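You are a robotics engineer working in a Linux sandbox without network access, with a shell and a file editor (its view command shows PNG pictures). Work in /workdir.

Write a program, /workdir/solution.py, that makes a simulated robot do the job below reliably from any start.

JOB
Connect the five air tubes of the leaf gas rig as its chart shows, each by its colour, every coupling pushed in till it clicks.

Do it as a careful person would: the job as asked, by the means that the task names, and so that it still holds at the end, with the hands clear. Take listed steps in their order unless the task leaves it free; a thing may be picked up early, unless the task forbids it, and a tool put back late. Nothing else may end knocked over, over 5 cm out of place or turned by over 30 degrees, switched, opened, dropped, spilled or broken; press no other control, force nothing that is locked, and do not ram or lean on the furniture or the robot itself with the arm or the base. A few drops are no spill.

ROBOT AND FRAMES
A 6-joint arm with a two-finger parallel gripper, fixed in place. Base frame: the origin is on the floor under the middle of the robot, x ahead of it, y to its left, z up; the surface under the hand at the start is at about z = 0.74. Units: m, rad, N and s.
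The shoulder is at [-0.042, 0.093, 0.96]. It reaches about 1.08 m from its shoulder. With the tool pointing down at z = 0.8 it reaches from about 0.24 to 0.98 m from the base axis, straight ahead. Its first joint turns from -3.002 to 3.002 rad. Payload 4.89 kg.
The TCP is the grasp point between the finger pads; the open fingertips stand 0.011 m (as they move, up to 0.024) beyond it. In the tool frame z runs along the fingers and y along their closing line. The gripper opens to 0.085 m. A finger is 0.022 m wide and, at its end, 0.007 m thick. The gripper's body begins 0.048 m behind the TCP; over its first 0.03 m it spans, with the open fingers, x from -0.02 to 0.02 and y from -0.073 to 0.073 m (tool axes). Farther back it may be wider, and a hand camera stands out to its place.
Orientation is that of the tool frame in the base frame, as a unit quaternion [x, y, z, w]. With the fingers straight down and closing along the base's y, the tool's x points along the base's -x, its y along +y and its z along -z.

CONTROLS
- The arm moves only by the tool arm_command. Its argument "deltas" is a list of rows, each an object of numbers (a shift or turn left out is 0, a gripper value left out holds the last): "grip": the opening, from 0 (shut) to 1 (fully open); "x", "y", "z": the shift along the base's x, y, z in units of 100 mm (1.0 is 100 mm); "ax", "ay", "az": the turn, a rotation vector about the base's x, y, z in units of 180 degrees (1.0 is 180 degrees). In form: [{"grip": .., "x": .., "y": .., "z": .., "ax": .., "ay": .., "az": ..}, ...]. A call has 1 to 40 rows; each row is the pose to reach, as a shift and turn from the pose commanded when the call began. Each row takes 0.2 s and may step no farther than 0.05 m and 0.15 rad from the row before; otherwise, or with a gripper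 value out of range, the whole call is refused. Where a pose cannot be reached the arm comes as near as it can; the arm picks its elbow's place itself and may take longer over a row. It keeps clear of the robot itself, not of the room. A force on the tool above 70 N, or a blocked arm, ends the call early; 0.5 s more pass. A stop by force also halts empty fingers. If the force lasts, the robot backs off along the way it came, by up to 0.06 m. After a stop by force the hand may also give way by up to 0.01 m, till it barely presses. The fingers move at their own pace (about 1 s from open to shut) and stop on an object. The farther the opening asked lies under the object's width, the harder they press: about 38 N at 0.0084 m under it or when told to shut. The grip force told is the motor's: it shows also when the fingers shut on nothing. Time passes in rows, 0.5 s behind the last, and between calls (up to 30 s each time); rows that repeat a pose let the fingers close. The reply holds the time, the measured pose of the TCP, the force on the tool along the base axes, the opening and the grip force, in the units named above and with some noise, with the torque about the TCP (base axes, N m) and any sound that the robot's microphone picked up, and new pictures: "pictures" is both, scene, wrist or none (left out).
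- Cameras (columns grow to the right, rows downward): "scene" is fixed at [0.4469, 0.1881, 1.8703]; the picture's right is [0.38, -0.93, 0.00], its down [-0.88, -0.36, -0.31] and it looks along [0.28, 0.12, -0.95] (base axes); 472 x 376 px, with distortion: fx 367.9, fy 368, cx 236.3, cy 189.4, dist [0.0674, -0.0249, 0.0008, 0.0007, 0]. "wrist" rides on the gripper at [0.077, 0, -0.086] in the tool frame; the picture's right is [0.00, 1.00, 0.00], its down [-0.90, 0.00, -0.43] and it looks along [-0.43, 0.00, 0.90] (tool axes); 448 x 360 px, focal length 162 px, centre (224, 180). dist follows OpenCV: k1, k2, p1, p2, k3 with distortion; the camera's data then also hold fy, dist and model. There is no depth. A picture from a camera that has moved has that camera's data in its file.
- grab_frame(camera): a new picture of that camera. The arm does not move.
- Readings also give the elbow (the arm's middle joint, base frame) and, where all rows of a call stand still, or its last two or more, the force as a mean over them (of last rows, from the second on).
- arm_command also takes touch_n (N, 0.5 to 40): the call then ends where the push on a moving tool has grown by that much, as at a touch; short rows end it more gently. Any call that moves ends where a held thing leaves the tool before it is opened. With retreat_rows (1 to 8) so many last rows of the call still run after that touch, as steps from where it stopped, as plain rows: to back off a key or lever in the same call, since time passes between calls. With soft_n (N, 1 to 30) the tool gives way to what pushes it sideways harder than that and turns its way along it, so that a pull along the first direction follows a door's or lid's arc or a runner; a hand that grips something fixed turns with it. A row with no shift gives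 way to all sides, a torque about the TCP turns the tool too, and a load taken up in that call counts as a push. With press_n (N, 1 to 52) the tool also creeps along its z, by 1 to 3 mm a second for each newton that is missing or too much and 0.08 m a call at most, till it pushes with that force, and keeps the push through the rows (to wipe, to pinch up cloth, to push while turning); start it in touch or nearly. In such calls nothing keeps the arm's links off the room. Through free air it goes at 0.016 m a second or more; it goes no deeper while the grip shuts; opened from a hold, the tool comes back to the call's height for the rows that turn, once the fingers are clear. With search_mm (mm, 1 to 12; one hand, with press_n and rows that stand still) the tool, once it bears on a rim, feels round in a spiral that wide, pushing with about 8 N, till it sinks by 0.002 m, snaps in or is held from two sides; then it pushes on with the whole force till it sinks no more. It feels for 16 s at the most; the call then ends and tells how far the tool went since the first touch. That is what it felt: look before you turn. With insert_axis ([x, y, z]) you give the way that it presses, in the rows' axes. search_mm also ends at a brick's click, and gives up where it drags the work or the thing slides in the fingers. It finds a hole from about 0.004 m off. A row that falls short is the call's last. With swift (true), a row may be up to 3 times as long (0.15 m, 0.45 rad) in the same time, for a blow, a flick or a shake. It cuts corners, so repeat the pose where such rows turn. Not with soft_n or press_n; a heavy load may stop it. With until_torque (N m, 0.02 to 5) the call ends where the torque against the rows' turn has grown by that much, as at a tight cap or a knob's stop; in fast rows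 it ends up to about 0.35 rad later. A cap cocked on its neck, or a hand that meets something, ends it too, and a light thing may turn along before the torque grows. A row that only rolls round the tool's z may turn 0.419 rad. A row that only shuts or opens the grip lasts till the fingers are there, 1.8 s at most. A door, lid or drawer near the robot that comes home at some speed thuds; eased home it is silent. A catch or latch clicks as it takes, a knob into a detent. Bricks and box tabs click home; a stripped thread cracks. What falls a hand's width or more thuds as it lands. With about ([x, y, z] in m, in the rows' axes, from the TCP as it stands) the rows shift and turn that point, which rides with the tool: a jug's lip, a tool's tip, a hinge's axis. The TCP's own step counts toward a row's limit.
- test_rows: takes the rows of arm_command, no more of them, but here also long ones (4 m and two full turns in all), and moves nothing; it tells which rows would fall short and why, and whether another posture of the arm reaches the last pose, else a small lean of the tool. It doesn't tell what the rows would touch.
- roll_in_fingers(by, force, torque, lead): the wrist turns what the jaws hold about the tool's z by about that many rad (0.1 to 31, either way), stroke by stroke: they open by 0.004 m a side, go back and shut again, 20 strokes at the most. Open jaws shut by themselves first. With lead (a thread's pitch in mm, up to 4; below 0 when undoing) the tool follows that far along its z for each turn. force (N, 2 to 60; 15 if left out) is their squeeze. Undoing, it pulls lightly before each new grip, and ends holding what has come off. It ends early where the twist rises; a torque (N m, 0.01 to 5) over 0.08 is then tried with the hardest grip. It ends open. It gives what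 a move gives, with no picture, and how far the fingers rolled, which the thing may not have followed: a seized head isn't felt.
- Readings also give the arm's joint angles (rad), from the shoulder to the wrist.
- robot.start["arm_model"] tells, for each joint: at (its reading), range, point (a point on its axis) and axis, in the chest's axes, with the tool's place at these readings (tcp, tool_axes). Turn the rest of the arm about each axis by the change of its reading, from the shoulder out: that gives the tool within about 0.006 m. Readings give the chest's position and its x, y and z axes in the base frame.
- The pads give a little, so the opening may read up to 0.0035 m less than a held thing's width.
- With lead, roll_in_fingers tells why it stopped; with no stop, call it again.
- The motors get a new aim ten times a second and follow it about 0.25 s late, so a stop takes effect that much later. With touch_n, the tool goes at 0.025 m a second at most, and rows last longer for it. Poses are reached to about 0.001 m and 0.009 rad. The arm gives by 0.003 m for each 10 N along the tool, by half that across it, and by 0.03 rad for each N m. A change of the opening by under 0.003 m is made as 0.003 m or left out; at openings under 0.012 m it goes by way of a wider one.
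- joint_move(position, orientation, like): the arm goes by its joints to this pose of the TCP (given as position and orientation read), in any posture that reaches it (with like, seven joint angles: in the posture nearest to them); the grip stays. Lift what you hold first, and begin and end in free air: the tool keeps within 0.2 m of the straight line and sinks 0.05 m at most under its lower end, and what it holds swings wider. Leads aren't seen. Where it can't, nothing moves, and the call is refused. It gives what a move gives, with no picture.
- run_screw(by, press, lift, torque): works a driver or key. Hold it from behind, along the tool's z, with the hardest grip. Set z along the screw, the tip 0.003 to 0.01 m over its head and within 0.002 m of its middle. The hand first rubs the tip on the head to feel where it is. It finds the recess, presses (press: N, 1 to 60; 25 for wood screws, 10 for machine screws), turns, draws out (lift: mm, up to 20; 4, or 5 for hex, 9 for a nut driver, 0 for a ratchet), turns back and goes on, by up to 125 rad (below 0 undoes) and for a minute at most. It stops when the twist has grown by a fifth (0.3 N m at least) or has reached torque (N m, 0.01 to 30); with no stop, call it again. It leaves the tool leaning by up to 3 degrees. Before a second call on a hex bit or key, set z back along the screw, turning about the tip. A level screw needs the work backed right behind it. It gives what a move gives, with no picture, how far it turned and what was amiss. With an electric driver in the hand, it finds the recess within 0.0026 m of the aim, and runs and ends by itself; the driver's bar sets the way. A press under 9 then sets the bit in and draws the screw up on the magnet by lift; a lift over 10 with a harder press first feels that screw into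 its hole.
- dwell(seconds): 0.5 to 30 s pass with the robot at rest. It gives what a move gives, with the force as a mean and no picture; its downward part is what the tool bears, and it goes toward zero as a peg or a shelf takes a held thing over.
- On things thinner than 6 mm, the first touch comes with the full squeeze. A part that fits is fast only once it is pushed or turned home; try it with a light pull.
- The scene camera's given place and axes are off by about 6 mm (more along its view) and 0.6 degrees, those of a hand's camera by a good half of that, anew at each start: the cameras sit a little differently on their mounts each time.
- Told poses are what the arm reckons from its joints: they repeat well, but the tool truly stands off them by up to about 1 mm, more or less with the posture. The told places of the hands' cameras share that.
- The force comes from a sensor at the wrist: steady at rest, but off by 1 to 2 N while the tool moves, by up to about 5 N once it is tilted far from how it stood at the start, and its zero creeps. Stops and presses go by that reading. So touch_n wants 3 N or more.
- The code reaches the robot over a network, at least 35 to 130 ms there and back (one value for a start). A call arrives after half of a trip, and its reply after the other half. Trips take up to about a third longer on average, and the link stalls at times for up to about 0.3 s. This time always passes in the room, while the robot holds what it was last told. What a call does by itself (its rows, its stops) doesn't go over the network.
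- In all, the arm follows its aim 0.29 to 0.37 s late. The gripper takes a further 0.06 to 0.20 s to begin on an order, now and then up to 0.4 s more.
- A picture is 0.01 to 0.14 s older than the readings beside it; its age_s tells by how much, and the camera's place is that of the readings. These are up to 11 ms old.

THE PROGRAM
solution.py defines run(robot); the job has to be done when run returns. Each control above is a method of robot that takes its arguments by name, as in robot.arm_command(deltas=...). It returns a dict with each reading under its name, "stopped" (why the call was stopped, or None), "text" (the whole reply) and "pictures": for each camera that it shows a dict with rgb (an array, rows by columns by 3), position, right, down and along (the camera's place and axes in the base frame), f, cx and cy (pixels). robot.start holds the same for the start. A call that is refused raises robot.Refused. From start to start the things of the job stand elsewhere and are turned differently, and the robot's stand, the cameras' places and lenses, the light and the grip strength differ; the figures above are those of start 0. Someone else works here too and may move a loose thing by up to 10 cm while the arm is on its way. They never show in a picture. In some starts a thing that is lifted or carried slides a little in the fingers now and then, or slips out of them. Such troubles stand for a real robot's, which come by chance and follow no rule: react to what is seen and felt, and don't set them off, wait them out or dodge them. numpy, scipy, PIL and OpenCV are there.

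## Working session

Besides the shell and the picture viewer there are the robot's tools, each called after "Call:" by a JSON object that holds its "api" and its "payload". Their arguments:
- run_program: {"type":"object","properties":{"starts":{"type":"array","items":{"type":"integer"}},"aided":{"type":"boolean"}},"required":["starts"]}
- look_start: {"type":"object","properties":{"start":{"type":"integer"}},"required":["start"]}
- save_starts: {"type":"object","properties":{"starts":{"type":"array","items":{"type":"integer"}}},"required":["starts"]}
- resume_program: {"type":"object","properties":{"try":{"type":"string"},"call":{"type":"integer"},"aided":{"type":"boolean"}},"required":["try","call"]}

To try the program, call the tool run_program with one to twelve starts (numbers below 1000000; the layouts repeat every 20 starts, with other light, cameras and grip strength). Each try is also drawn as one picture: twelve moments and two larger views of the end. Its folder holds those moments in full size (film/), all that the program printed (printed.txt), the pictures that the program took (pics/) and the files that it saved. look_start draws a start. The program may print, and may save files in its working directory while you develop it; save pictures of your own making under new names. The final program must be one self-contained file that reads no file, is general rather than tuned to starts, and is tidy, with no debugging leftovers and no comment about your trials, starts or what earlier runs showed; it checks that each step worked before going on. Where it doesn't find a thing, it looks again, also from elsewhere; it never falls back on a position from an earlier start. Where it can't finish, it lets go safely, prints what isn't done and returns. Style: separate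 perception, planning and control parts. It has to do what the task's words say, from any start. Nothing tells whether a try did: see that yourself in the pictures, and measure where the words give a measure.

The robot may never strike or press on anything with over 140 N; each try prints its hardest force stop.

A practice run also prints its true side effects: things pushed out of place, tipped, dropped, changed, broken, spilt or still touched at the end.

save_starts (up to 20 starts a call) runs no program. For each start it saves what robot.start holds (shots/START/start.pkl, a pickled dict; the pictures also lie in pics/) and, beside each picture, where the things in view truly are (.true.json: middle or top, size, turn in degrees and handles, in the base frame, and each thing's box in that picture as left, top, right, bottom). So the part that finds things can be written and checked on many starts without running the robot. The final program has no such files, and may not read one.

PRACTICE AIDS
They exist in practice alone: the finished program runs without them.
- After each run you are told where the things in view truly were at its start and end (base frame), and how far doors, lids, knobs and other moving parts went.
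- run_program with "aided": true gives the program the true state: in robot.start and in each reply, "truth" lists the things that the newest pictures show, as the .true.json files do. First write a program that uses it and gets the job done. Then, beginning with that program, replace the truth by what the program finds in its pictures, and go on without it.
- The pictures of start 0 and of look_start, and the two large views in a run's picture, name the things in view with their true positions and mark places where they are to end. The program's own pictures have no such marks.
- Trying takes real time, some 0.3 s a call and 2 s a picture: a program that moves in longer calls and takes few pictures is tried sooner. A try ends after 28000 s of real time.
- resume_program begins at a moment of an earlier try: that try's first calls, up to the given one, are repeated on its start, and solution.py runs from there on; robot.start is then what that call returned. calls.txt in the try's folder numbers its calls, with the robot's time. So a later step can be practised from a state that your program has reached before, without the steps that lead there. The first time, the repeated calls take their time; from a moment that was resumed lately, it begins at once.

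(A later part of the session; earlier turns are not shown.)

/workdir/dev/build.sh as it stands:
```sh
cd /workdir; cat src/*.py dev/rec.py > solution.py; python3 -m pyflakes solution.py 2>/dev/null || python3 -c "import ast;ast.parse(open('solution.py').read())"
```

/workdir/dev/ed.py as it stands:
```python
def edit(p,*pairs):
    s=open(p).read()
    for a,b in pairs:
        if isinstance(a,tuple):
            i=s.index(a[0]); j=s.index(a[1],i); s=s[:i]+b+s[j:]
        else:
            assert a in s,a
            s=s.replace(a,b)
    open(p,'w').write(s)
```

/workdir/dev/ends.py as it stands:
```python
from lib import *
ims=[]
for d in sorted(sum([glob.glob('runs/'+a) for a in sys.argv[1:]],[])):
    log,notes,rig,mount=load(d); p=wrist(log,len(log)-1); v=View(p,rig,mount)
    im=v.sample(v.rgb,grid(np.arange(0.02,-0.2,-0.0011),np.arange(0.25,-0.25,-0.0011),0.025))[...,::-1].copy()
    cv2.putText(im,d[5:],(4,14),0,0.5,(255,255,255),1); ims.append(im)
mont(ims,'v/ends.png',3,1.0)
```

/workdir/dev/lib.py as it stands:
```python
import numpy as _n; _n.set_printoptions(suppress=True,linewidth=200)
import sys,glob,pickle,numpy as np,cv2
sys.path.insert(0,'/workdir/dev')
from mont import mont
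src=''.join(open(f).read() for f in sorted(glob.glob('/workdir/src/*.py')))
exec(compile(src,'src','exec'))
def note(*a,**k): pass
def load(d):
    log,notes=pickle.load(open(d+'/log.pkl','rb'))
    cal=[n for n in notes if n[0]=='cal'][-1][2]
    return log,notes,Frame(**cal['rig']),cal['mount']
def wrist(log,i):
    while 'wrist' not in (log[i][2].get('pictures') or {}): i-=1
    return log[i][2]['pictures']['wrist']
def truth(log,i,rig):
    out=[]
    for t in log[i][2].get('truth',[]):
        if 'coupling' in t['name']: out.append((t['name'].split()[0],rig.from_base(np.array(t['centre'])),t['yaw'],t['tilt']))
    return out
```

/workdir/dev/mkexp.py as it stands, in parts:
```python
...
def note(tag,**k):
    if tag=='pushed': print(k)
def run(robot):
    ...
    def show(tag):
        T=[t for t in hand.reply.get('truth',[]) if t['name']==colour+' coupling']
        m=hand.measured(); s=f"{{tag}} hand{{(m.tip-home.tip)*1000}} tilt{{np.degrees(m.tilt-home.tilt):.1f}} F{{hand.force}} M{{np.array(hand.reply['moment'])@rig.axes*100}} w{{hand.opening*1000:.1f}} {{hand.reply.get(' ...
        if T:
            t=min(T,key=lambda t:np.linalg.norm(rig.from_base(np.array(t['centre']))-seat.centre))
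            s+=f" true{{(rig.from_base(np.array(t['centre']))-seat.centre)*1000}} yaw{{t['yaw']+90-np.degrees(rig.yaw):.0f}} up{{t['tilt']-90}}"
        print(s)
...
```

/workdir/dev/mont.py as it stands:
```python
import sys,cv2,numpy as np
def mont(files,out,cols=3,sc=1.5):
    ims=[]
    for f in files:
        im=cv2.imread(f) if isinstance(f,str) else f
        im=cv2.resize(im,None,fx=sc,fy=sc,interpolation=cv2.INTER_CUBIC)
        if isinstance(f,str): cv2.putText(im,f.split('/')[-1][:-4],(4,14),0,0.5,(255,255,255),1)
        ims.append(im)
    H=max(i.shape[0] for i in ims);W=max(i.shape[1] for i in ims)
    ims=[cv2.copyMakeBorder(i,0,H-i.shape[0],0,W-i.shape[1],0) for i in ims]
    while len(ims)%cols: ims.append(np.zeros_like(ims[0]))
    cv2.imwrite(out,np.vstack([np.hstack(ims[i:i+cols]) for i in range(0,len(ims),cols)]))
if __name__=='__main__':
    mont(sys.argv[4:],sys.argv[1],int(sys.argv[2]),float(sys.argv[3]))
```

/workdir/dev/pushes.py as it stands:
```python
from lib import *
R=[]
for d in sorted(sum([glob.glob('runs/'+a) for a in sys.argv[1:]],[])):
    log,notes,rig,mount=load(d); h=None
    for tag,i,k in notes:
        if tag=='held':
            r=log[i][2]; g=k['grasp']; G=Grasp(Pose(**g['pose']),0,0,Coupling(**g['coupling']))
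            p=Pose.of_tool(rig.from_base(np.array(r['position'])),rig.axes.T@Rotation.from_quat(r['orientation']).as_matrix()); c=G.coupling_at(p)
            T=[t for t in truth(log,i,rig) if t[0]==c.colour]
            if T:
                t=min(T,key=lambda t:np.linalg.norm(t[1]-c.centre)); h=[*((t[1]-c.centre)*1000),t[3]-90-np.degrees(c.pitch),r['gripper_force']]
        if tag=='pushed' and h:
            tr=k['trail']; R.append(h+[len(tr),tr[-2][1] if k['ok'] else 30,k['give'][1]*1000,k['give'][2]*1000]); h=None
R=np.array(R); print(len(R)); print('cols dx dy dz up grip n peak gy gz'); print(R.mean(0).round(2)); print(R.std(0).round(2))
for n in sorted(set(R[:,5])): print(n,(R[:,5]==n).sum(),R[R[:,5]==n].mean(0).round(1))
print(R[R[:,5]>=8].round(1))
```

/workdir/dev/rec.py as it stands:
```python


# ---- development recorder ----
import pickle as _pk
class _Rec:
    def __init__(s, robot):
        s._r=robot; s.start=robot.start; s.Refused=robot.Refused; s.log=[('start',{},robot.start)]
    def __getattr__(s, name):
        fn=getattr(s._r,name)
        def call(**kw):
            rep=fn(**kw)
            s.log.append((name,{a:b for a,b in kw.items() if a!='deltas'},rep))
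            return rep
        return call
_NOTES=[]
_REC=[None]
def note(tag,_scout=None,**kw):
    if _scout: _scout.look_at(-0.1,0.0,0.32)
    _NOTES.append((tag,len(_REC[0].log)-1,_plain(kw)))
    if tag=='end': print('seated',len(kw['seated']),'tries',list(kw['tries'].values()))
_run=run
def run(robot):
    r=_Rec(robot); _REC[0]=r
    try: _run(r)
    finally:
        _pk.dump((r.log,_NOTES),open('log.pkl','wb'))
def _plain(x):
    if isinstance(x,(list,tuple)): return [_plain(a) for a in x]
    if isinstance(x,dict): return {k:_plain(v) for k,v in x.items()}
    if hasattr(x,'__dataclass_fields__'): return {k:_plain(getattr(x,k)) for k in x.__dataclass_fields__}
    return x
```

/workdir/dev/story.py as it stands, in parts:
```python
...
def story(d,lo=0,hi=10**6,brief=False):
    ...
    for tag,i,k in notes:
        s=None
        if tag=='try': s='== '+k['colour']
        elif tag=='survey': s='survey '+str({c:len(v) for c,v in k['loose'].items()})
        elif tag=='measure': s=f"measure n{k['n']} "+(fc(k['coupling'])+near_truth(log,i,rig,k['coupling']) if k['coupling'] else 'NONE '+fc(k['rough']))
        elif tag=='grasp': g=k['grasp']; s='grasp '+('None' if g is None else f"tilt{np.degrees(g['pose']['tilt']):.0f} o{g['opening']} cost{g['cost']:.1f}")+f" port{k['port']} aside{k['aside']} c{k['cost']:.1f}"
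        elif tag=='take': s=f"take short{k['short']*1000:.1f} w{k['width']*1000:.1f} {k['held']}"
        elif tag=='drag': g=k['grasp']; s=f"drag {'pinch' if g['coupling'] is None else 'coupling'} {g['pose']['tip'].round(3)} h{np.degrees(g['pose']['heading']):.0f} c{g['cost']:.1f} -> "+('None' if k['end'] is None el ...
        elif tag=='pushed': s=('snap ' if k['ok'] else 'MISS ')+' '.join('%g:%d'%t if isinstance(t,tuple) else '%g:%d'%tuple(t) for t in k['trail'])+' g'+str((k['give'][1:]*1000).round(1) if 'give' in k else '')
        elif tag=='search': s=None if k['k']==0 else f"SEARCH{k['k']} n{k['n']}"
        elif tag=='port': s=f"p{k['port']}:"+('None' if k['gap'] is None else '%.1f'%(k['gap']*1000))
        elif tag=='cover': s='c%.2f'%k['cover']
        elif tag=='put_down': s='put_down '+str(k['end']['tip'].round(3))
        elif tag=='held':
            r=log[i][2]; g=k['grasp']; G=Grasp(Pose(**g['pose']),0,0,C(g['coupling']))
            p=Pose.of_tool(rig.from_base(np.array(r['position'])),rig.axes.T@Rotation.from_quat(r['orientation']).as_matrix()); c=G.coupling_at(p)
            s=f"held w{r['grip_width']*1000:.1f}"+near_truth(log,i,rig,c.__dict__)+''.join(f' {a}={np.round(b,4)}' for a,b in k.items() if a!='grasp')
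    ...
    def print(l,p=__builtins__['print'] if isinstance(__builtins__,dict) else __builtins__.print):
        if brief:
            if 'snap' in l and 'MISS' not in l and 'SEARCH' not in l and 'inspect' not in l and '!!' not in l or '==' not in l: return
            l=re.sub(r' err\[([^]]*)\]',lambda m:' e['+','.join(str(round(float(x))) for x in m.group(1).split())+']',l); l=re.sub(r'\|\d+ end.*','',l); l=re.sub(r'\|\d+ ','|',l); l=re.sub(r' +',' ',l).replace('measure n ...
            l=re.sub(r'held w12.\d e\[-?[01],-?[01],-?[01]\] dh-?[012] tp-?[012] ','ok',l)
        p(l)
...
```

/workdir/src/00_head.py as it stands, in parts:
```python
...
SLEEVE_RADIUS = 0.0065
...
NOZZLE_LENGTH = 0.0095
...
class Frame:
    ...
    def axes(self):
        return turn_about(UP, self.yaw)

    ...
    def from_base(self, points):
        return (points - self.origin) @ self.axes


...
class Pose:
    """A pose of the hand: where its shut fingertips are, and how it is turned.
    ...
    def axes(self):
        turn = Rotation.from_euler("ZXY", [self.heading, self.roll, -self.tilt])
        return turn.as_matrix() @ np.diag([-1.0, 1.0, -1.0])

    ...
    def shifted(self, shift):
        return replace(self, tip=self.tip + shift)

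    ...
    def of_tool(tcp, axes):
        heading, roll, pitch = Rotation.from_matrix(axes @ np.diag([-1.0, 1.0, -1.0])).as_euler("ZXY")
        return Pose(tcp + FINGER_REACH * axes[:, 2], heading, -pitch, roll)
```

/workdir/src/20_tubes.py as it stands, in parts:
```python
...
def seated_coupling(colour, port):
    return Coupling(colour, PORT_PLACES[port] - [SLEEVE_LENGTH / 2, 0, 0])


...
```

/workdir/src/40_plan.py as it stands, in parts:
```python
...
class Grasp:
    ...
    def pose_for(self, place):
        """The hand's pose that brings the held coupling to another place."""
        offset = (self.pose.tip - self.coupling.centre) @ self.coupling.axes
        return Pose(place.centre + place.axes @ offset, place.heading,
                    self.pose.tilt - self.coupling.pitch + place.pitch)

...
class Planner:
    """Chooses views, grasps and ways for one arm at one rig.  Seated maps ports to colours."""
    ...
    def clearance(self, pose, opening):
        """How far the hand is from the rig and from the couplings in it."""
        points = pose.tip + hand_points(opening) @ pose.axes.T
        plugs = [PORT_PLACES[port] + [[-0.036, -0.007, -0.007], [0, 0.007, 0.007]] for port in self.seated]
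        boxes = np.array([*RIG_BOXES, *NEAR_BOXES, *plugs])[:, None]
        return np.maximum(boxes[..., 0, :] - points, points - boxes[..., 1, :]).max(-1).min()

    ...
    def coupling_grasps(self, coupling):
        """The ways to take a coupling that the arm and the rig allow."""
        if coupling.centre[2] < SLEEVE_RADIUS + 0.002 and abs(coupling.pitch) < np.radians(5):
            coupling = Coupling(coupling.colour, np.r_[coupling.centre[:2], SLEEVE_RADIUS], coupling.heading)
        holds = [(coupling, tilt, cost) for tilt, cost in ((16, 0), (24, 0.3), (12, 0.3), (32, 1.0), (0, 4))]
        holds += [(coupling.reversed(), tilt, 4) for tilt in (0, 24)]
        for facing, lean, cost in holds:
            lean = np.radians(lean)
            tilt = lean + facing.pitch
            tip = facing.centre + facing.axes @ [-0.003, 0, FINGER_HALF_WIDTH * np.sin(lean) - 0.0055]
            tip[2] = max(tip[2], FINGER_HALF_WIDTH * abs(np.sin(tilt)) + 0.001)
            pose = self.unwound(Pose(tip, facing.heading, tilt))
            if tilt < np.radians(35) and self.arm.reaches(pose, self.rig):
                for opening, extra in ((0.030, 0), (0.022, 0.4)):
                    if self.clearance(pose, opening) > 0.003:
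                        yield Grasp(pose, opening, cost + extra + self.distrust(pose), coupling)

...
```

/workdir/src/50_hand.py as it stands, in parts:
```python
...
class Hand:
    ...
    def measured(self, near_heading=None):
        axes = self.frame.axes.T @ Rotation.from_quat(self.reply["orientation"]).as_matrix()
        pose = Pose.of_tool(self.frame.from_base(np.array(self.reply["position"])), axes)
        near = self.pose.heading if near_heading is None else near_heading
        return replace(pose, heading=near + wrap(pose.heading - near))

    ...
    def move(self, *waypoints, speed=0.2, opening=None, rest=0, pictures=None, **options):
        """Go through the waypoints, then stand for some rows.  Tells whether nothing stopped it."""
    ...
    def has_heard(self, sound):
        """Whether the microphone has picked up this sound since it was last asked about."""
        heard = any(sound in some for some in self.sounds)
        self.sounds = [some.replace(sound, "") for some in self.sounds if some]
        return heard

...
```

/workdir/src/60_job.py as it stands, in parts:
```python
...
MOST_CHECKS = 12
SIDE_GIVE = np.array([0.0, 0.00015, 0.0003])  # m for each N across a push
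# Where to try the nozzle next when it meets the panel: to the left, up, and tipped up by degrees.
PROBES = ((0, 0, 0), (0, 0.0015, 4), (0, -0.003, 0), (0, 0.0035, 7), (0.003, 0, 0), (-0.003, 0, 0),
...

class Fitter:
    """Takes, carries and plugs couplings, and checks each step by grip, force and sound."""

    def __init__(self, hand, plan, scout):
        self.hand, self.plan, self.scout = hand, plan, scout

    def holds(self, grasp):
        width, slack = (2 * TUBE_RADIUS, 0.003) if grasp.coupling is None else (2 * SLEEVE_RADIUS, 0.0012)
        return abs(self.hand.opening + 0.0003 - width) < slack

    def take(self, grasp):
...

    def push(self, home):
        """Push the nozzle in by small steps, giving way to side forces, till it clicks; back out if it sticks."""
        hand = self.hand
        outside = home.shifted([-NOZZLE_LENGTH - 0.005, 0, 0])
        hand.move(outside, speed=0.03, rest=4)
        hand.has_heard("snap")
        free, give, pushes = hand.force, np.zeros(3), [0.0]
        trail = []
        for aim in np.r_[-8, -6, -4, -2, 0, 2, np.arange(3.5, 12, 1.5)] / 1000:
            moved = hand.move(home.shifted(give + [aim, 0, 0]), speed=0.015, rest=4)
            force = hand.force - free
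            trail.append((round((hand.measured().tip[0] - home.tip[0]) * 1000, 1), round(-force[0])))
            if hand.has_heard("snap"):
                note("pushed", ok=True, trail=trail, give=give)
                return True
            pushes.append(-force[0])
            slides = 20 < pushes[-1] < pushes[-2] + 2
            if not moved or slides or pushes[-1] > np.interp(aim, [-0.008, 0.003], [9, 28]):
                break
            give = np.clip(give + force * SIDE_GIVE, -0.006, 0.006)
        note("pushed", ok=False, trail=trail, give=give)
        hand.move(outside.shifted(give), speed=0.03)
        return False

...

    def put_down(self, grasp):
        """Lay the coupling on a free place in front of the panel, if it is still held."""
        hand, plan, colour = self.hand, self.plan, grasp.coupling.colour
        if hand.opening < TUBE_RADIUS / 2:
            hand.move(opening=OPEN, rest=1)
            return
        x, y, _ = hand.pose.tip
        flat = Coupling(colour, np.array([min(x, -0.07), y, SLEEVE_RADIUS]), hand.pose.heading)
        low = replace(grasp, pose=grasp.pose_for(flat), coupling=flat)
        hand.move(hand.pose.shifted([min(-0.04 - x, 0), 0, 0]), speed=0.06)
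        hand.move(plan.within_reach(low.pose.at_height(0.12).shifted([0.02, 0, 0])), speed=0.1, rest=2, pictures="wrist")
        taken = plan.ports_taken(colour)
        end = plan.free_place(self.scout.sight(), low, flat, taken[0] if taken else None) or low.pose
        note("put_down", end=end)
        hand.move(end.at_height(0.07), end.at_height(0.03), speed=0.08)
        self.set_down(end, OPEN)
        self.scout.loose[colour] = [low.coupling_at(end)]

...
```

```bash
cd /workdir && cp solution.py /tmp/sol_015.py; python3 dev/ends.py '015*'; python3 dev/story.py -b '015*' | cut -c1-330; python3 dev/pushes.py '015*'
```

```text
# runs/015_start1305
# runs/015_start1408
[10] == purple |drag pinch [-0.051 -0.149 0.004] h-43 c17.3 -> [-0.091 -0.149 0.004] h-43 |take w2.7 True
# runs/015_start1511
[161] == yellow |m [0.008 0.301 0.007] h22 p-0 e[-2,0,1] dh0 tp0 |g0 cost4.0 port1 aside-0.06 c0.0 |drag coupling [0.005 0.3 0.001] h22 c4.0 -> [0.005 0.34 0.001] h22 |take w12.7 True
# runs/015_start1615
# runs/015_start1716
[240] == red |m [-0.127 0.184 0.007] h61 p-1 e[-1,1,0] dh-0 tp0 |g16 cost0.0 port0  |take w12.8 True |ok|snap -8.4:2 -7.2:6 -6.7:9 -5.5:11 -4.7:15 -4.1:18 -0.2:11 g[-1.1 2.3] |c0.93 |p7:-0.7 |c0.92 |p9:-0.2 |c0.89 |p8:-0.7 |c0.90 |p6:-0.1 |c0.90 |p5:-0.7 |c0.91 |p2:2.2 |c0.86 |p4:-0.5 |c0.87 |p1:0.6 |c0.89 |p3:-0.0 |c0.90 |p0:-0
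# runs/015_start1817
[10] == purple |m [-0.107 -0.164 0.007] h50 p-1 e[-1,0,0] dh-0 tp0 |g16 cost0.0 port9 aside0.03 c0.0 |take w12.9 True |held w12.9 e[-1,0,2] dh0 tp2 |MISS -10.1:7 -10:12 -10:19 g[-0.4 0.9] |snap -9.1:3 -8:7 -6.6:9 -5.9:12 -5.2:15 -1.4:13 g[-0.1 1.1]
# runs/015_start1918
[110] == green |m [-0.082 -0.428 0.007] h20 p-1 e[-1,-1,1] dh0 tp0 |g16 cost0.0 port5 aside0.03 c0.0 |take w12.8 True |held w12.5 e[-1,1,3] dh0 tp-6 |MISS -8.8:3 -7.9:5 -7.4:10 -7.3:16 -7.1:20 -6.4:25 -6.4:27 g[-0.1 0.4] |!! stopped: stopped in row 4: the held thing left the tool; the commanded pose is now the measured one |MISS
# runs/015_start2019
[235] == blue |m [-0.11 -0.21 0.007] h-57 p0 e[0,-1,0] dh-1 tp0 |g16 o0.022 cost8.5 port8  |drag pinch [-0.163 -0.121 0. ] h-62 c2.2 -> [-0.198 -0.101 0. ] h-16 |take w3.3 True
[249] == blue |m [-0.122 -0.155 0.006] h-52 p1 e[1,-1,-1] dh1 tp0 |g16 cost6.7 port8  |drag pinch [-0.163 -0.103 0. ] h-50 c1.0 -> [-0.143 -0.137 0. ] h-4 |take w3.3 True
[263] == blue |m [-0.076 -0.146 0.007] h-22 p1 e[0,-2,0] dh0 tp0 |g16 cost0.0 port8  |take w12.9 True |held w12.9 e[2,-1,1] dh1 tp0 |snap -8.9:3 -7.3:4 -6.5:9 -5.4:10 -4.6:14 -3.8:17 0.1:9 g[0.5 1.8] |c0.90 |p0:-0.6 |c0.88 |p3:-0.2 |c0.89 |p4:-0.5 |c0.87 |p1:0.5 |c0.91 |p7:-0.7 |c0.93 |p9:-0.2 |c0.90 |p2:2.0 |c0.91 |p5:-0.4 |c0.
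# runs/015_start2100
[161] == yellow |m [0.085 0.303 0.007] h32 p-0 e[-1,0,0] dh-0 tp0 |g0 cost4.0 port1 aside-0.06 c0.0 |drag coupling [0.082 0.302 0.001] h32 c4.0 -> [-0.013 0.357 0.001] h32 |take w12.8 True
# runs/015_start2203
# runs/015_start2307
[35] == purple |drag pinch [-0.106 -0.051 0. ] h18 c2.3 -> [-0.167 -0.086 0. ] h-27 |take w3.6 True
# runs/015_start2406
[156] == green |drag pinch [ 0.021 -0.443 0.004] h20 c5.1 -> [-0.014 -0.382 0.004] h20 |take w2.3 True
[167] == green |m [ 0.055 -0.372 0.006] h13 p-8 e[0,0,-3] dh-1 tp0 |g8 cost0.0 port2 aside-0.09 c0.0 |take w12.8 True |held w12.8 e[-2,0,1] dh2 tp-10 |MISS -7.8:1 -7.3:4 -6.8:9 -6.3:13 -5.8:17 -5.4:23 -5.1:26 -4.4:28 g[-0.2 1. ] |MISS -8.3:0 -7:5 -6.6:7 -5.7:11 -5:16 -4.6:21 -4.4:23 -4:26 -2.5:27 g[0.1 0.9] |MISS -7.9:0 -6.4:3 -
122
cols dx dy dz up grip n peak gy gz
[ 0.62  0.06  0.24  0.21 38.49  6.49 16.78 -0.13  1.43]
[0.78 0.45 0.73 1.29 3.26 0.62 2.55 0.59 0.56]
3.0 1 [ 1.4 -0.1 -1.8 -2.1 42.9  3.  30.  -0.4  0.9]
6.0 60 [ 0.8  0.1  0.3  0.1 38.6  6.  15.3  0.   1.3]
7.0 59 [ 0.4  0.1  0.3  0.2 38.4  7.  17.8 -0.3  1.6]
8.0 2 [ 0.8 -0.4  0.1  4.8 35.9  8.  24.   0.2  1.2]
[[ 1.5 -0.4 -0.6  9.8 36.   8.  30.  -0.2  1. ]
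 [ 0.1 -0.4  0.8 -0.1 35.8  8.  18.   0.6  1.4]]
```

View /workdir/v/ends.png

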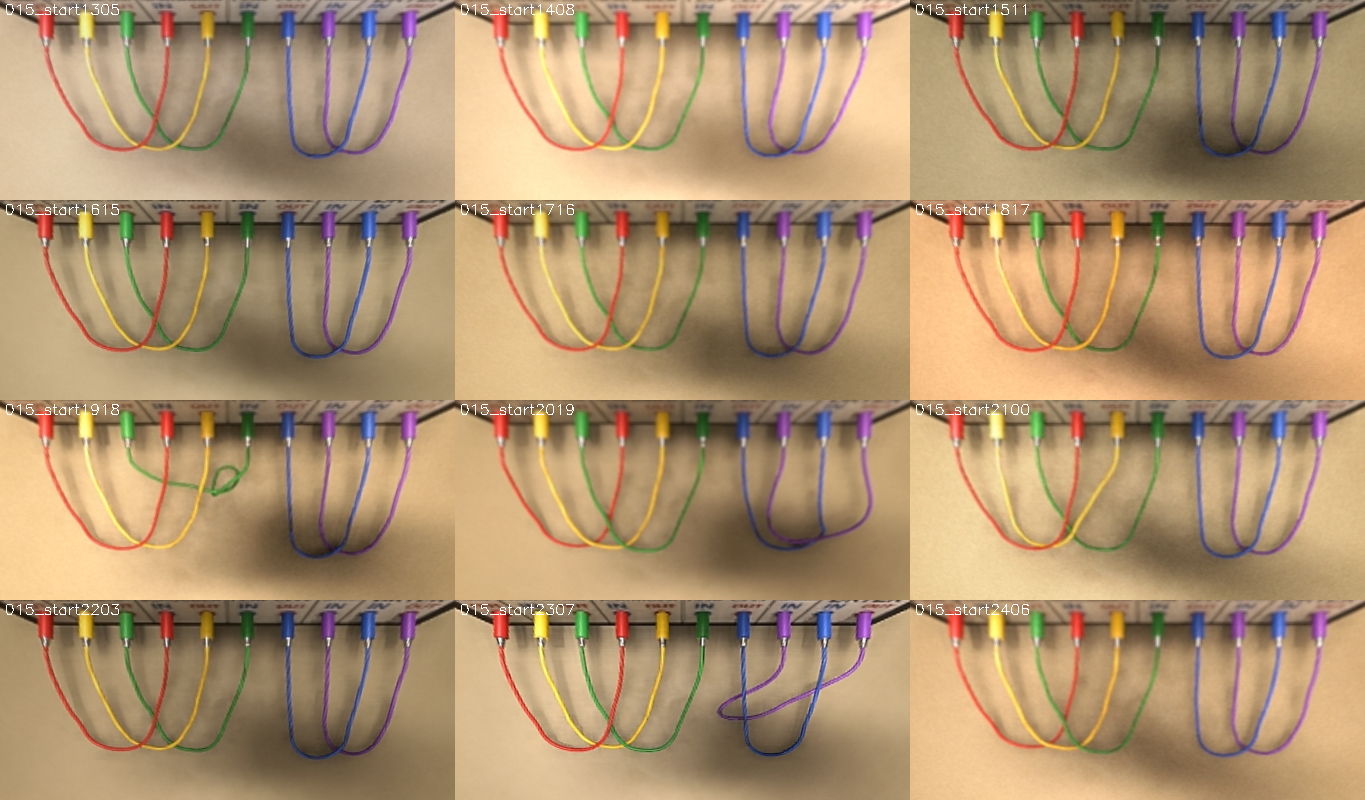

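```bash
cd /workdir && python3 dev/story.py '015_start1918' 110 185 | cut -c1-900; python3 dev/story.py '015_start2406' 156 260 | cut -c1-1400;  python3 - <<'E'
import sys; sys.path.insert(0,'dev')
from lib import *
d='runs/015_start1918'; log,notes,rig,mount=load(d)
for i in range(117,150):
    n,kw,r=log[i]
    p=Pose.of_tool(rig.from_base(np.array(r['position'])),rig.axes.T@Rotation.from_quat(r['orientation']).as_matrix())
    print(i,(p.tip*1000).round(1),np.degrees([p.heading,p.tilt]).round(1),(np.array(r.get('mean force') or r['force'])@rig.axes).round(1),r['grip_width'],r['gripper_force'],r.get('heard') or '', [((t[1]*1000).round(1),t[3]) for t in truth(log,i,rig) if t[0]=='green'] if r.get('pictures') else '')
E
```

```text
[110] == green |114 measure n3 [-0.082 -0.428  0.007] h20 p-1 err[-1.  -0.8  0.7] dh0 tp0 |114 grasp tilt16 o0.03 cost0.0 port5 aside0.03 c0.0 |119 take short0.0 w12.8 True |124 held w12.5 err[-1.4  0.7  2.9] dh0 tp-6 |133 MISS -8.8:3 -7.9:5 -7.4:10 -7.3:16 -7.1:20 -6.4:25 -6.4:27 g[-0.1  0.4] |139 !! stopped: stopped in row 4: the held thing left the tool; the commanded pose is now the measured one |139 MISS -8.9:5 -7.8:6 -7.4:10 -1.8:3 g[-0.1 -0.7]
[141] == green |145 measure n3 [-0.054  0.058  0.007] h12 p1 err[-1.4 -0.7 -0.2] dh0 tp0 |145 grasp tilt16 o0.03 cost0.0 port2 aside-0.0 c0.0 |150 take short0.0 w12.8 True |155 held w12.8 err[-1.9  0.4  1.4] dh0 tp-1 |163 snap -8.9:3 -8:5 -7.5:8 -6:10 -5.3:14 -0.9:11 g[0.1 0.9]
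[166] == green |170 measure n3 [-0.119  0.198  0.005] h105 p-2 err[-0.1 -1.1 -2.3] dh0 tp0 |170 grasp tilt16 o0.03 cost0.0 port5 asideNone c0.0 |176 take short0.0 w12.8 True |179 held w12.8 err[-1.4  0.3 -0.5] dh0 tp0

[156] == green |158 drag pinch [ 0.021 -0.443  0.004] h20 c5.1 -> [-0.014 -0.382  0.004] h20 |163 take short0.0 w2.3 True
[167] == green |171 measure n3 [ 0.055 -0.372  0.006] h13 p-8 err[ 0.   0.5 -2.6] dh-1 tp0 |171 grasp tilt8 o0.03 cost0.0 port2 aside-0.09 c0.0 |176 take short0.0 w12.8 True |182 held w12.8 err[-1.5  0.4  0.6] dh2 tp-10 |192 MISS -7.8:1 -7.3:4 -6.8:9 -6.3:13 -5.8:17 -5.4:23 -5.1:26 -4.4:28 g[-0.2  1. ] |203 MISS -8.3:0 -7:5 -6.6:7 -5.7:11 -5:16 -4.6:21 -4.4:23 -4:26 -2.5:27 g[0.1 0.9] |213 MISS -7.9:0 -6.4:3 -6.3:8 -6.2:14 -6.4:18 -6.4:25 -5.3:27 -4.1:28 g[-0.3  2.4] |227 MISS -7.9:1 -6.1:0 -4.5:2 -2.9:5 -1.5:9 -1:12 -0.9:14 -0.2:17 0.1:20 0.4:24 1.3:26 2.3:26 g[0.5 2.3] |239 MISS -7.6:1 -5.6:0 -4.4:0 -2.5:2 -2.2:9 -2.1:14 -2:17 -1.9:20 -1.5:24 1:22 g[0.3 2.6] |253 MISS -7.5:0 -6.1:0 -4:1 -1.9:0 -0.4:1 0.8:6 0.9:9 1.2:13 1.4:16 2.7:17 5.6:15 5.6:19 g[-0.9  6. ] |254 !! stopped: stopped in row 5: the held thing left the tool; the commanded pose is now the measured one
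[255] == green |259 measure n3 [-0.041  0.103  0.01 ] h12 p-12 err[-0.5  1.  -0.5] dh0 tp12 |259 grasp tilt20 o0.03 cost1.0 port2 aside-0.09 c0.0
117 [ -84.3 -429.3    4.3] [20.3 16. ] [-0.4  0.1  0.6] 0.0294 0.0  
118 [ -84.3 -429.3    4.4] [20.3 16. ] [-0.1  0.1  0.7] 0.0294 0.1  
119 [ -84.3 -429.3    4.3] [20.3 16. ] [-0.1  0.1  0.7] 0.0128 37.2  
120 [ -84.3 -429.5   34. ] [20.3 16. ] [-0.6 -0.1 -0.7] 0.0128 36.8  
121 [-59.5   8.8 329.7] [-0.1 16.2] [-0.3 -1.  -0.1] 0.0128 36.7  
122 [-59.9   8.8 270. ] [-0.1 16.2] [-0.7 -0.3  0.6] 0.0128 36.9  
123 [-56.  -21.1  62.7] [-0.1 16.2] [-0.1  0.   1. ] 0.0125 37.1  
124 [-56.1 -21.1  62.7] [-0.1 16.1] [-0.2 -0.1  1.1] 0.0125 36.9  [(array([-54.4,  58.8,   7.3]), 90), (array([-51.7, -21.9,  62.3]), 96)]
125 [-35.5 -20.6  37.3] [-0.1 16.2] [-0.2 -0.4  0.7] 0.0125 36.6  
126 [-29.9 -21.   37. ] [ 0.  15.7] [-0.6 -0.5  0.3] 0.0125 36.5  
127 [-24.3 -20.9  37. ] [ 0.  15.9] [-3.3  0.3  0.2] 0.0125 36.8  
128 [-23.4 -20.9  37.2] [-0.1 15.7] [-5.7 -0.4 -0.8] 0.0125 37.3  
129 [-22.9 -20.7  37.1] [-0.1 15.6] [-10.2  -1.2   1.8] 0.0125 36.7  
130 [-22.8 -20.9  37. ] [-0.1 15.1] [-16.4  -1.3   1. ] 0.0125 37.1  
131 [-22.6 -21.1  36.7] [-0.1 14.8] [-20.7  -0.7   1.2] 0.0125 37.0  
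132 [-21.9 -21.   36.2] [-0.  14.5] [-25.3  -0.8  -0.3] 0.0125 36.9  
133 [-21.9 -21.   36. ] [-0.1 14.4] [-27.2  -0.7   0.4] 0.0125 37.0  
134 [-30.  -21.8  38.3] [ 0.  16.1] [-0.  -0.1  0.2] 0.0125 36.6  
135 [-30.6 -20.9  38.6] [ 0.1 20.1] [ 0.2 -0.2  0.1] 0.0125 37.2  
136 [-24.2 -20.9  38.8] [-0.1 19.8] [-4.6 -0.5 -1.2] 0.0125 36.5  
137 [-23.1 -20.8  37.9] [-0.1 19.6] [-6.2 -0.8 -1.1] 0.0125 36.7  
138 [-22.7 -20.8  37.9] [ 0.  19.4] [-10.1  -0.    0.2] 0.0125 37.2  
139 [-17.1 -20.9  38.4] [ 0.  19.9] [-2.7 -0.5  0.1] 0.0 30.1  
140 [-29.7 -21.5  38.6] [-0.1 20.1] [ 0.4 -0.2  0.7] 0.0 30.1  
141 [-29.7 -21.5  38.6] [-0.1 20.1] [ 0.5 -0.4  0.5] 0.0301 0.0  
142 [ -5.6  24.4 200.4] [-0.1  0.3] [ 0.1 -0.1 -0. ] 0.0301 0.2  [(array([-53. ,  58.8,   7.3]), 90), (array([-22.7, -18.4,   7.3]), 87)]
143 [-33.1  43.5  69.6] [-30.  15.] [0.1 0.1 0.9] 0.0301 0.0  [(array([-53. ,  58.8,   7.3]), 90), (array([-22.7, -18.4,   7.3]), 87)]
144 [-53.6 -44.4  70.4] [-89.9  14.7] [0.  0.1 0.2] 0.0301 0.1  [(array([-53. ,  58.8,   7.3]), 90), (array([-22.7, -18.4,   7.3]), 87)]
145 [-64.2 -70.1  76.4] [-60.    0.1] [0.6 0.  0. ] 0.0301 0.0  [(array([-53. ,  58.8,   7.3]), 90), (array([-22.7, -18.4,   7.3]), 87)]
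146 [-56.9  57.5  49.2] [12.  16.1] [-0.2 -0.5  0.6] 0.0301 0.0  
147 [-56.9  57.4  20.2] [12.  16.1] [0.  0.  0.7] 0.0301 0.1  
148 [-57.1  57.5   4.2] [12.  16.1] [-0.2 -0.4  0.7] 0.0301 0.1  
149 [-57.   57.4   4.3] [12.  16.1] [-0.3 -0.5  0.7] 0.0301 0.1  
```

```bash
cd /workdir && cat > /tmp/b.py <<'E'
hand.move(home.shifted([-0.02,0,0]),speed=0.06)
hand.move(home.shifted([-0.0145,0,0]),speed=0.03,rest=4,pictures='wrist'); show('out')
free=hand.force; give=np.zeros(3)
def at(aim,pitch=0):
    c=replace(seat,pitch=np.radians(pitch)); nose=seat.centre+0.018*seat.axis
    return grasp.pose_for(replace(c,centre=nose-0.018*c.axis+give+[aim,0,0]))
for aim in np.r_[-8,-6,-4,-2,0,2]/1000:
    hand.move(at(aim),speed=0.015,rest=4,pictures='wrist'); show(f'{aim}')
    f=hand.force-free; give=np.clip(give+f*SIDE_GIVE,-.006,.006)
    if -f[0]>11: break
for pitch in (3,6,9,6,3,0,-3,0):
    hand.move(at(aim,pitch),speed=0.015,rest=4,pictures='wrist'); show(f'p{pitch}')
    f=hand.force-free; give=np.clip(give+f*SIDE_GIVE,-.006,.006)
for k in range(6):
    aim+=0.0015
    hand.move(at(aim),speed=0.015,rest=4,pictures='wrist'); show(f'{aim:.4f}')
    f=hand.force-free; give=np.clip(give+f*SIDE_GIVE,-.006,.006)
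    if hand.has_heard('snap') or -f[0]>24: break
E
python3 dev/mkexp.py 015_start2406 182 /tmp/b.py
```

```text
(no output)
```

Call:
{"api": "resume_program", "payload": {"try": "015_start2406", "call": 182, "aided": true}}

```text
start 2406: the program ran to its end; ended at 496 s after 17 calls; force stops 0; side effects: gx green tube a is still touched; picture: runs/016_start2406/film.png
truly, at the start (base frame, m): red tube middle [0.767, 0.057, 0.743]; red coupling middle [0.758, 0.151, 0.746], turned -11.0 degrees; red coupling middle [0.811, 0.141, 0.746], turned -11.0 degrees; yellow tube middle [0.43, 0.466, 0.743]; yellow coupling middle [0.444, 0.56, 0.746], turned -25.0 degrees; yellow coupling middle [0.493, 0.537, 0.746], turned -25.0 degrees; green tube middle [1.033, 0.001, 0.743]; green coupling middle [1.039, 0.096, 0.746], turned -20.0 degrees; green coupling middle [1.089, 0.078, 0.746], turned -20.0 degrees; blue tube middle [0.346, 0.544, 0.743]; blue coupling middle [0.357, 0.638, 0.746], turned -23.0 degrees; blue coupling middle [0.407, 0.618, 0.746], turned -23.0 degrees; purple tube middle [0.633, 0.161, 0.743]; purple coupling middle [0.542, 0.184, 0.746], turned 59.0 degrees; purple coupling middle [0.569, 0.231, 0.746], turned 59.0 degrees
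truly, at the end (base frame, m): red tube middle [0.529, 0.353, 0.761]; red coupling middle [0.543, 0.457, 0.78], turned -45.0 degrees; red coupling middle [0.632, 0.368, 0.78], turned -45.0 degrees; yellow tube middle [0.557, 0.324, 0.762]; yellow coupling middle [0.573, 0.427, 0.78], turned -45.0 degrees; yellow coupling middle [0.662, 0.338, 0.78], turned -45.0 degrees; green tube middle [0.572, 0.283, 0.75]; green coupling middle [0.599, 0.394, 0.777], turned -46.0 degrees; green coupling middle [0.69, 0.238, 0.747], turned -93.0 degrees; blue tube middle [0.346, 0.544, 0.743]; blue coupling middle [0.357, 0.638, 0.746], turned -23.0 degrees; blue coupling middle [0.407, 0.618, 0.746], turned -23.0 degrees; purple tube middle [0.719, 0.159, 0.761]; purple coupling middle [0.751, 0.249, 0.78], turned -45.0 degrees; purple coupling middle [0.811, 0.19, 0.78], turned -45.0 degrees; tube chart middle [0.946, 0.428, 0.873], turned -45.0 degrees
out hand[-14.2   0.2   0.3] tilt0.1 F[ 0.6  0.5 -0.3] M[-8.5  9.9  1. ] w12.8 None true[-13.1  -0.5   0.2] yaw-2 up10
-0.008 hand[-8.3  0.1 -0.6] tilt-0.2 F[-2.7  1.1  0.2] M[-12.7  17.    0. ] w12.8 None true[-7.4 -0.5 -1.8] yaw-1 up7
-0.006 hand[-7.3  0.1 -0.4] tilt-0.5 F[-5.3  0.9 -1. ] M[-14.1  24.    0. ] w12.8 None true[-6.  -0.5 -1.8] yaw-1 up7
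-0.004 hand[-6.8 -0.  -0.4] tilt-0.5 F[-8.6  0.9  1.1] M[-9.9 18.4  2. ] w12.8 None true[-6.  -0.5 -1.8] yaw-1 up7
-0.002 hand[-5.8 -0.4 -0.1] tilt-0.9 F[-12.2   0.6   0.5] M[-14.8  34.7  -1. ] w12.8 None true[-4.6 -0.5 -0.8] yaw-0 up6
p3 hand[-5.6 -0.2 -1.3] tilt1.9 F[-12.9   0.9   0.8] M[-7.8 47.4  3. ] w12.8 None true[-4.6 -0.5 -1.8] yaw-1 up9
p6 hand[-5.4 -0.1 -2.4] tilt4.8 F[-12.2   1.4   0. ] M[-2.1 46.   8. ] w12.8 None true[-4.6 -0.5 -2.8] yaw-1 up12
p9 hand[-5.4 -0.1 -3.4] tilt8.0 F[-13.4   1.6  -0.4] M[-14.8  48.8   2. ] w12.8 None true[-4.6 -0.5 -3.8] yaw-2 up15
p6 hand[-5.6 -0.  -3.2] tilt4.8 F[-13.8   0.3  -1.4] M[-9.2 36.1  4. ] w12.8 None true[-4.6 -0.5 -3.8] yaw-2 up14
p3 hand[-5.7  0.2 -2.2] tilt1.9 F[-12.8  -0.6  -1.9] M[-10.6  30.4  -4. ] w12.8 None true[-4.6 -0.5 -2.8] yaw-2 up11
p0 hand[-5.8 -0.1 -1.1] tilt-0.9 F[-11.6   0.2  -0.5] M[-7.8 30.4  4. ] w12.8 None true[-4.6 -0.5 -1.8] yaw-1 up8
p-3 hand[-5.4  0.1  0. ] tilt-4.0 F[-12.2   1.1   0.5] M[-4.9 38.9  7. ] w12.8 None true[-4.6 -0.5 -0.8] yaw-1 up5
p0 hand[-5.2  0.2 -1.1] tilt-1.2 F[-11.4  -1.3  -0.4] M[-2.8 36.8  2. ] w12.8 None true[-4.6 -0.5 -1.8] yaw-1 up8
-0.0005 hand[-5.2  0.2 -1. ] tilt-1.3 F[-17.    0.4   0.8] M[-0.7 40.3  6. ] w12.8 None true[-4.6 -0.5 -1.8] yaw-1 up8
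0.0010 hand[-5.2  0.2 -0.9] tilt-1.7 F[-20.9   0.6  -0.4] M[ 0.7 53.   7. ] w12.8 None true[-4.6 -0.5 -1.8] yaw-1 up8
0.0025 hand[-5.   0.2 -1.1] tilt-1.9 F[-24.3   0.8  -0. ] M[-2.1 61.5  6. ] w12.8 None true[-4.6 -0.5 -1.8] yaw-1 up8
```

```bash
cd /workdir && python3 - <<'E'
import sys; sys.path.insert(0,'dev')
from lib import *
P=Planner(None,None,None,{})
for t in (0,4,8,12,16): print(t,round(P.clearance(Pose(np.array([-0.0155,0.021,0.0375]),0,np.radians(t)),0.013)*1000,1),end='; ')
print()
R=[]
for d in sorted(glob.glob('runs/01[035]*')):
    log,notes,rig,mount=load(d)
    for tag,i,k in notes:
        if tag=='measure' and k['coupling']:
            c=k['coupling']; T=[t for t in truth(log,i,rig) if t[0]==c['colour']]
            if T:
                t=min(T,key=lambda t:np.linalg.norm(t[1]-c['centre'])); R.append((c['centre'][2]*1000,np.degrees(c['pitch']),t[3]-90,t[1][2]*1000))
R=np.array(R); print(len(R)); f=R[np.abs(R[:,2])<1.5]; print('flat',len(f),f.mean(0).round(1),f.std(0).round(1))
s=R[(np.abs(R[:,1])>4)|(np.abs(R[:,2])>1.5)]; print(' '.join('z%.1f:p%.0f/t%.0f'%tuple(r[:3]) for r in s[np.argsort(s[:,0])]))
E
```

```text
0 1.5; 4 4.2; 8 4.6; 12 4.7; 16 4.9; 
361
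flat 346 [ 6.8 -0.2 -0.   7.1] [0.5 2.  0.1 0.6]
z4.8:p13/t0 z5.7:p-8/t0 z6.0:p4/t0 z6.1:p-4/t0 z6.5:p-6/t-6 z6.7:p-4/t0 z6.7:p-1/t-2 z6.8:p-5/t0 z7.0:p-5/t0 z7.0:p-6/t0 z7.1:p-8/t0 z7.2:p-2/t-3 z7.2:p-1/t-3 z7.3:p-2/t-2 z7.4:p-19/t0 z7.6:p-0/t-3 z7.7:p-3/t-2 z7.9:p-1/t-2 z8.4:p11/t10 z8.6:p-5/t-6 z8.8:p-5/t0 z9.6:p7/t5 z9.8:p17/t17 z9.8:p-12/t-12 z10.0:p-12/t-10 z10.0:p11/t8
```

```bash
cd /workdir && cat > /tmp/e.py <<'E'
import sys; sys.path.insert(0,'dev')
from ed import edit
edit('src/40_plan.py',("        if coupling.centre[2] < SLEEVE_RADIUS + 0.002 and abs(coupling.pitch) < np.radians(5):\n","        if coupling.centre[2] < SLEEVE_RADIUS + 0.0017:  # so low, it can only lie flat\n"))
edit('src/60_job.py',
(("# Where to try the nozzle","\n\nclass Fitter"),'''# Where to try the nozzle, to the left and up, as long as it meets the panel's face.
PROBES = ((0, 0), (0, 0.0025), (0, -0.0025), (0, 0.005), (0.0025, 0), (-0.0025, 0), (0, -0.005))
# A coupling clicks only when in line with its port: the pitches (degrees) and pushes (N) to try.
ROCKING = ((0, 21), (-3, 21), (-6, 21), (-9, 21), (-4, 21), (2, 21), (5, 21), (8, 21), (0, 26))
'''),
(("    def push(self, home):","    def put_down"),'''    def pose_in(self, grasp, port, offset, pitch=0.0):
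        """The hand's pose for the coupling in a port, but shifted, and tipped up about its nozzle."""
        seat = seated_coupling(grasp.coupling.colour, port)
        tipped = replace(seat, pitch=pitch)
        return grasp.pose_for(replace(tipped, centre=seat.centre + offset + 0.018 * (seat.axis - tipped.axis)))

    def push(self, grasp, port, offset):
        """Push the nozzle in by small steps, giving way to side forces and rocking it if it sticks.

        Tells how that ended: "click", "face" if the nozzle met the panel, or "stuck".
        """
        hand, home = self.hand, self.pose_in(grasp, port, 0.0)
        hand.move(self.pose_in(grasp, port, offset - [NOZZLE_LENGTH + 0.005, 0, 0]), speed=0.03, rest=4)
        hand.has_heard("snap")
        free, offset, stages = hand.force, offset - [0.008, 0, 0], list(ROCKING)
        trail = []
        while stages and offset[0] < 0.012:
            pitch, wanted = stages[0]
            moved = hand.move(self.pose_in(grasp, port, offset, np.radians(pitch)), speed=0.015, rest=4)
            force, depth = hand.force - free, hand.measured().tip[0] - home.tip[0]
            trail.append((round(depth * 1000, 1), round(-force[0]))); note("trail", trail=trail, give=offset, pitch=pitch)
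            if hand.has_heard("snap"):
                return "click"
            if -force[0] > 10 and depth < -0.008 and len(stages) == len(ROCKING):
                return "face"
            if not moved or depth > 0.002:
                break
            if -force[0] > wanted - 1.5:
                del stages[0]
            offset = offset + np.clip((force + [wanted, 0, 0]) * GIVE, -0.002, 0.002)
        return "stuck"

    def push_in(self, grasp, port):
        """Push the held coupling into the port, feeling round for it if need be.  Tells whether it clicked."""
        for left, up in PROBES:
            outcome = self.push(grasp, port, np.array([0.0, left, up]))
            note("pushed", ok=outcome == "click", outcome=outcome)
            if outcome == "click":
                return True
            self.hand.move(self.hand.measured().shifted([-0.005 if outcome == "face" else -0.014, 0, 0]), speed=0.03)
            if outcome == "stuck" or not self.holds(grasp):
                break
        return False

'''),
("SIDE_GIVE = np.array([0.0, 0.00015, 0.0003])  # m for each N across a push","GIVE = np.array([0.0004, 0.00015, 0.0003])  # m that a push moves on for each N that it is off, along and across"),
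)
edit('dev/rec.py',("    _NOTES.append(","""    if tag=='trail': _T[0]=kw; return
    if tag=='pushed': kw={**kw,**_T[0]}
    _NOTES.append("""),("_NOTES=[]","_NOTES=[]; _T=[0]"))
edit('dev/mkexp.py',("    if tag=='pushed': print(k)","    if tag=='trail': print(k['trail'][-1],k['pitch'],k['give']*1000,end='; ')\n    if tag=='pushed': print(k)"))
edit('dev/story.py',("'MISS ')+","'MISS '+k.get('outcome','')+' ')+"))
E
python3 /tmp/e.py; cat > /tmp/b.py <<'E'
hand.move(home.shifted([-0.02,0,0]),speed=0.06)
fitter.push_in(grasp,port); hand.move(hand.measured(),rest=2,pictures='wrist'); show('end')
E
python3 dev/mkexp.py 015_start2406 182 /tmp/b.py
```

```text
(no output)
```

Call:
{"api": "resume_program", "payload": {"try": "015_start2406", "call": 182, "aided": true}}

```text
start 2406: the program ran to its end; ended at 488 s after 13 calls; force stops 0; side effects: gx green tube a is still touched; picture: runs/017_start2406/film.png
truly, at the start (base frame, m): red tube middle [0.767, 0.057, 0.743]; red coupling middle [0.758, 0.151, 0.746], turned -11.0 degrees; red coupling middle [0.811, 0.141, 0.746], turned -11.0 degrees; yellow tube middle [0.43, 0.466, 0.743]; yellow coupling middle [0.444, 0.56, 0.746], turned -25.0 degrees; yellow coupling middle [0.493, 0.537, 0.746], turned -25.0 degrees; green tube middle [1.033, 0.001, 0.743]; green coupling middle [1.039, 0.096, 0.746], turned -20.0 degrees; green coupling middle [1.089, 0.078, 0.746], turned -20.0 degrees; blue tube middle [0.346, 0.544, 0.743]; blue coupling middle [0.357, 0.638, 0.746], turned -23.0 degrees; blue coupling middle [0.407, 0.618, 0.746], turned -23.0 degrees; purple tube middle [0.633, 0.161, 0.743]; purple coupling middle [0.542, 0.184, 0.746], turned 59.0 degrees; purple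 coupling middle [0.569, 0.231, 0.746], turned 59.0 degrees
truly, at the end (base frame, m): red tube middle [0.529, 0.353, 0.761]; red coupling middle [0.543, 0.457, 0.78], turned -45.0 degrees; red coupling middle [0.632, 0.368, 0.78], turned -45.0 degrees; yellow tube middle [0.557, 0.324, 0.762]; yellow coupling middle [0.573, 0.427, 0.78], turned -45.0 degrees; yellow coupling middle [0.662, 0.338, 0.78], turned -45.0 degrees; green tube middle [0.573, 0.286, 0.752]; green coupling middle [0.603, 0.398, 0.78], turned -46.0 degrees; green coupling middle [0.69, 0.238, 0.747], turned -94.0 degrees; blue tube middle [0.346, 0.544, 0.743]; blue coupling middle [0.357, 0.638, 0.746], turned -23.0 degrees; blue coupling middle [0.407, 0.618, 0.746], turned -23.0 degrees; purple tube middle [0.719, 0.159, 0.761]; purple coupling middle [0.751, 0.249, 0.78], turned -45.0 degrees; purple coupling middle [0.811, 0.19, 0.78], turned -45.0 degrees; tube chart middle [0.946, 0.428, 0.873], turned -45.0 degrees
(np.float64(-7.9), 1) 0 [-8.  0.  0.]; (np.float64(-7.4), 5) 0 [-6.  -0.  -0.1]; (np.float64(-6.7), 9) 0 [-4.  -0.  -0.1]; (np.float64(-6.1), 12) 0 [-2.   0.   0.3]; (np.float64(-5.6), 16) 0 [0.  0.  0.4]; (np.float64(-5.3), 22) 0 [2.  0.1 0.7]; (np.float64(-4.6), 19) -3 [1.4 0.  1.1]; (np.float64(-4.6), 19) -3 [2.3 0.1 1.1]; (np.float64(-4.4), 21) -3 [3.1 0.1 1.1]; (np.float64(0.0), 10) -6 [3.3 0.3 1.3]; {'ok': True, 'outcome': 'click'}
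end hand[0.  0.  2.2] tilt-6.9 F[-1.4  0.5 -0.1] M[-6.4  3.5  1. ] w12.8 None true[ 1.  -0.5  1.2] yaw-1 up1
```

```bash
cd /workdir && python3 dev/mkexp.py 015_start1918 124 /tmp/b.py
```

```text
(no output)
```

Call:
{"api": "resume_program", "payload": {"try": "015_start1918", "call": 124, "aided": true}}

```text
start 1918: the program ran to its end; ended at 350 s after 13 calls; force stops 0; side effects: gx green tube b is still touched; picture: runs/018_start1918/film.png
truly, at the start (base frame, m): red tube middle [0.775, 0.175, 0.743]; red coupling middle [0.795, 0.268, 0.746], turned -29.0 degrees; red coupling middle [0.842, 0.242, 0.746], turned -29.0 degrees; yellow tube middle [0.213, 0.519, 0.743]; yellow coupling middle [0.217, 0.614, 0.746], turned -19.0 degrees; yellow coupling middle [0.268, 0.596, 0.746], turned -19.0 degrees; green tube middle [0.692, 0.008, 0.743]; green coupling middle [0.706, 0.102, 0.746], turned -25.0 degrees; green coupling middle [0.755, 0.079, 0.746], turned -25.0 degrees; blue tube middle [0.152, 0.666, 0.743]; blue coupling middle [0.226, 0.726, 0.746], turned -67.0 degrees; blue coupling middle [0.247, 0.676, 0.746], turned -67.0 degrees; purple tube middle [0.551, 0.331, 0.743]; purple coupling middle [0.457, 0.322, 0.746], turned 80.0 degrees; purple coupling middle [0.467, 0.375, 0.746], turned 80.0 degrees
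truly, at the end (base frame, m): yellow tube middle [0.213, 0.519, 0.743]; yellow coupling middle [0.217, 0.614, 0.746], turned -19.0 degrees; yellow coupling middle [0.268, 0.596, 0.746], turned -19.0 degrees; green tube middle [0.428, 0.353, 0.753]; green coupling middle [0.429, 0.443, 0.747], turned -33.0 degrees; green coupling middle [0.515, 0.415, 0.78], turned -45.0 degrees; blue tube middle [0.513, 0.293, 0.762]; blue coupling middle [0.545, 0.385, 0.78], turned -44.0 degrees; blue coupling middle [0.604, 0.325, 0.78], turned -45.0 degrees; purple tube middle [0.541, 0.266, 0.761]; purple coupling middle [0.575, 0.355, 0.78], turned -45.0 degrees; purple coupling middle [0.634, 0.296, 0.78], turned -45.0 degrees; tube chart middle [0.701, 0.653, 0.873], turned -38.0 degrees
truly, parts that move: glass office door turns from 0 (shut) to 100 (open) degrees: 92 at the start, 92 to 92 on the way, 92 at the end
(np.float64(-8.7), 3) 0 [-8.  0.  0.]; (np.float64(-7.5), 6) 0 [-6.   0.2 -0.1]; (np.float64(-7.3), 10) 0 [-4.   0.1  0.3]; (np.float64(-7.2), 16) 0 [-2.   0.2  0.4]; (np.float64(-7.1), 20) 0 [0.  0.1 0.7]; (np.float64(-6.1), 19) -3 [0.5 0.1 1. ]; (np.float64(-5.9), 21) -3 [1.3 0.2 0.9]; (np.float64(-4.7), 19) -6 [1.3 0.2 1. ]; (np.float64(-4.6), 20) -6 [2.3 0.1 0.9]; (np.float64(-0.6), 9) -9 [2.6 0.  1.4]; {'ok': True, 'outcome': 'click'}
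end hand[-0.7  0.3  3.5] tilt-10.0 F[-3.5 -1.4 -0.1] M[-2.1  5.  -5. ] w12.5 None true[0.4 0.5 0.3] yaw-0 up0
```

```bash
cd /workdir && python3 dev/mkexp.py 013_start140 242 /tmp/b.py
```

```text
(no output)
```

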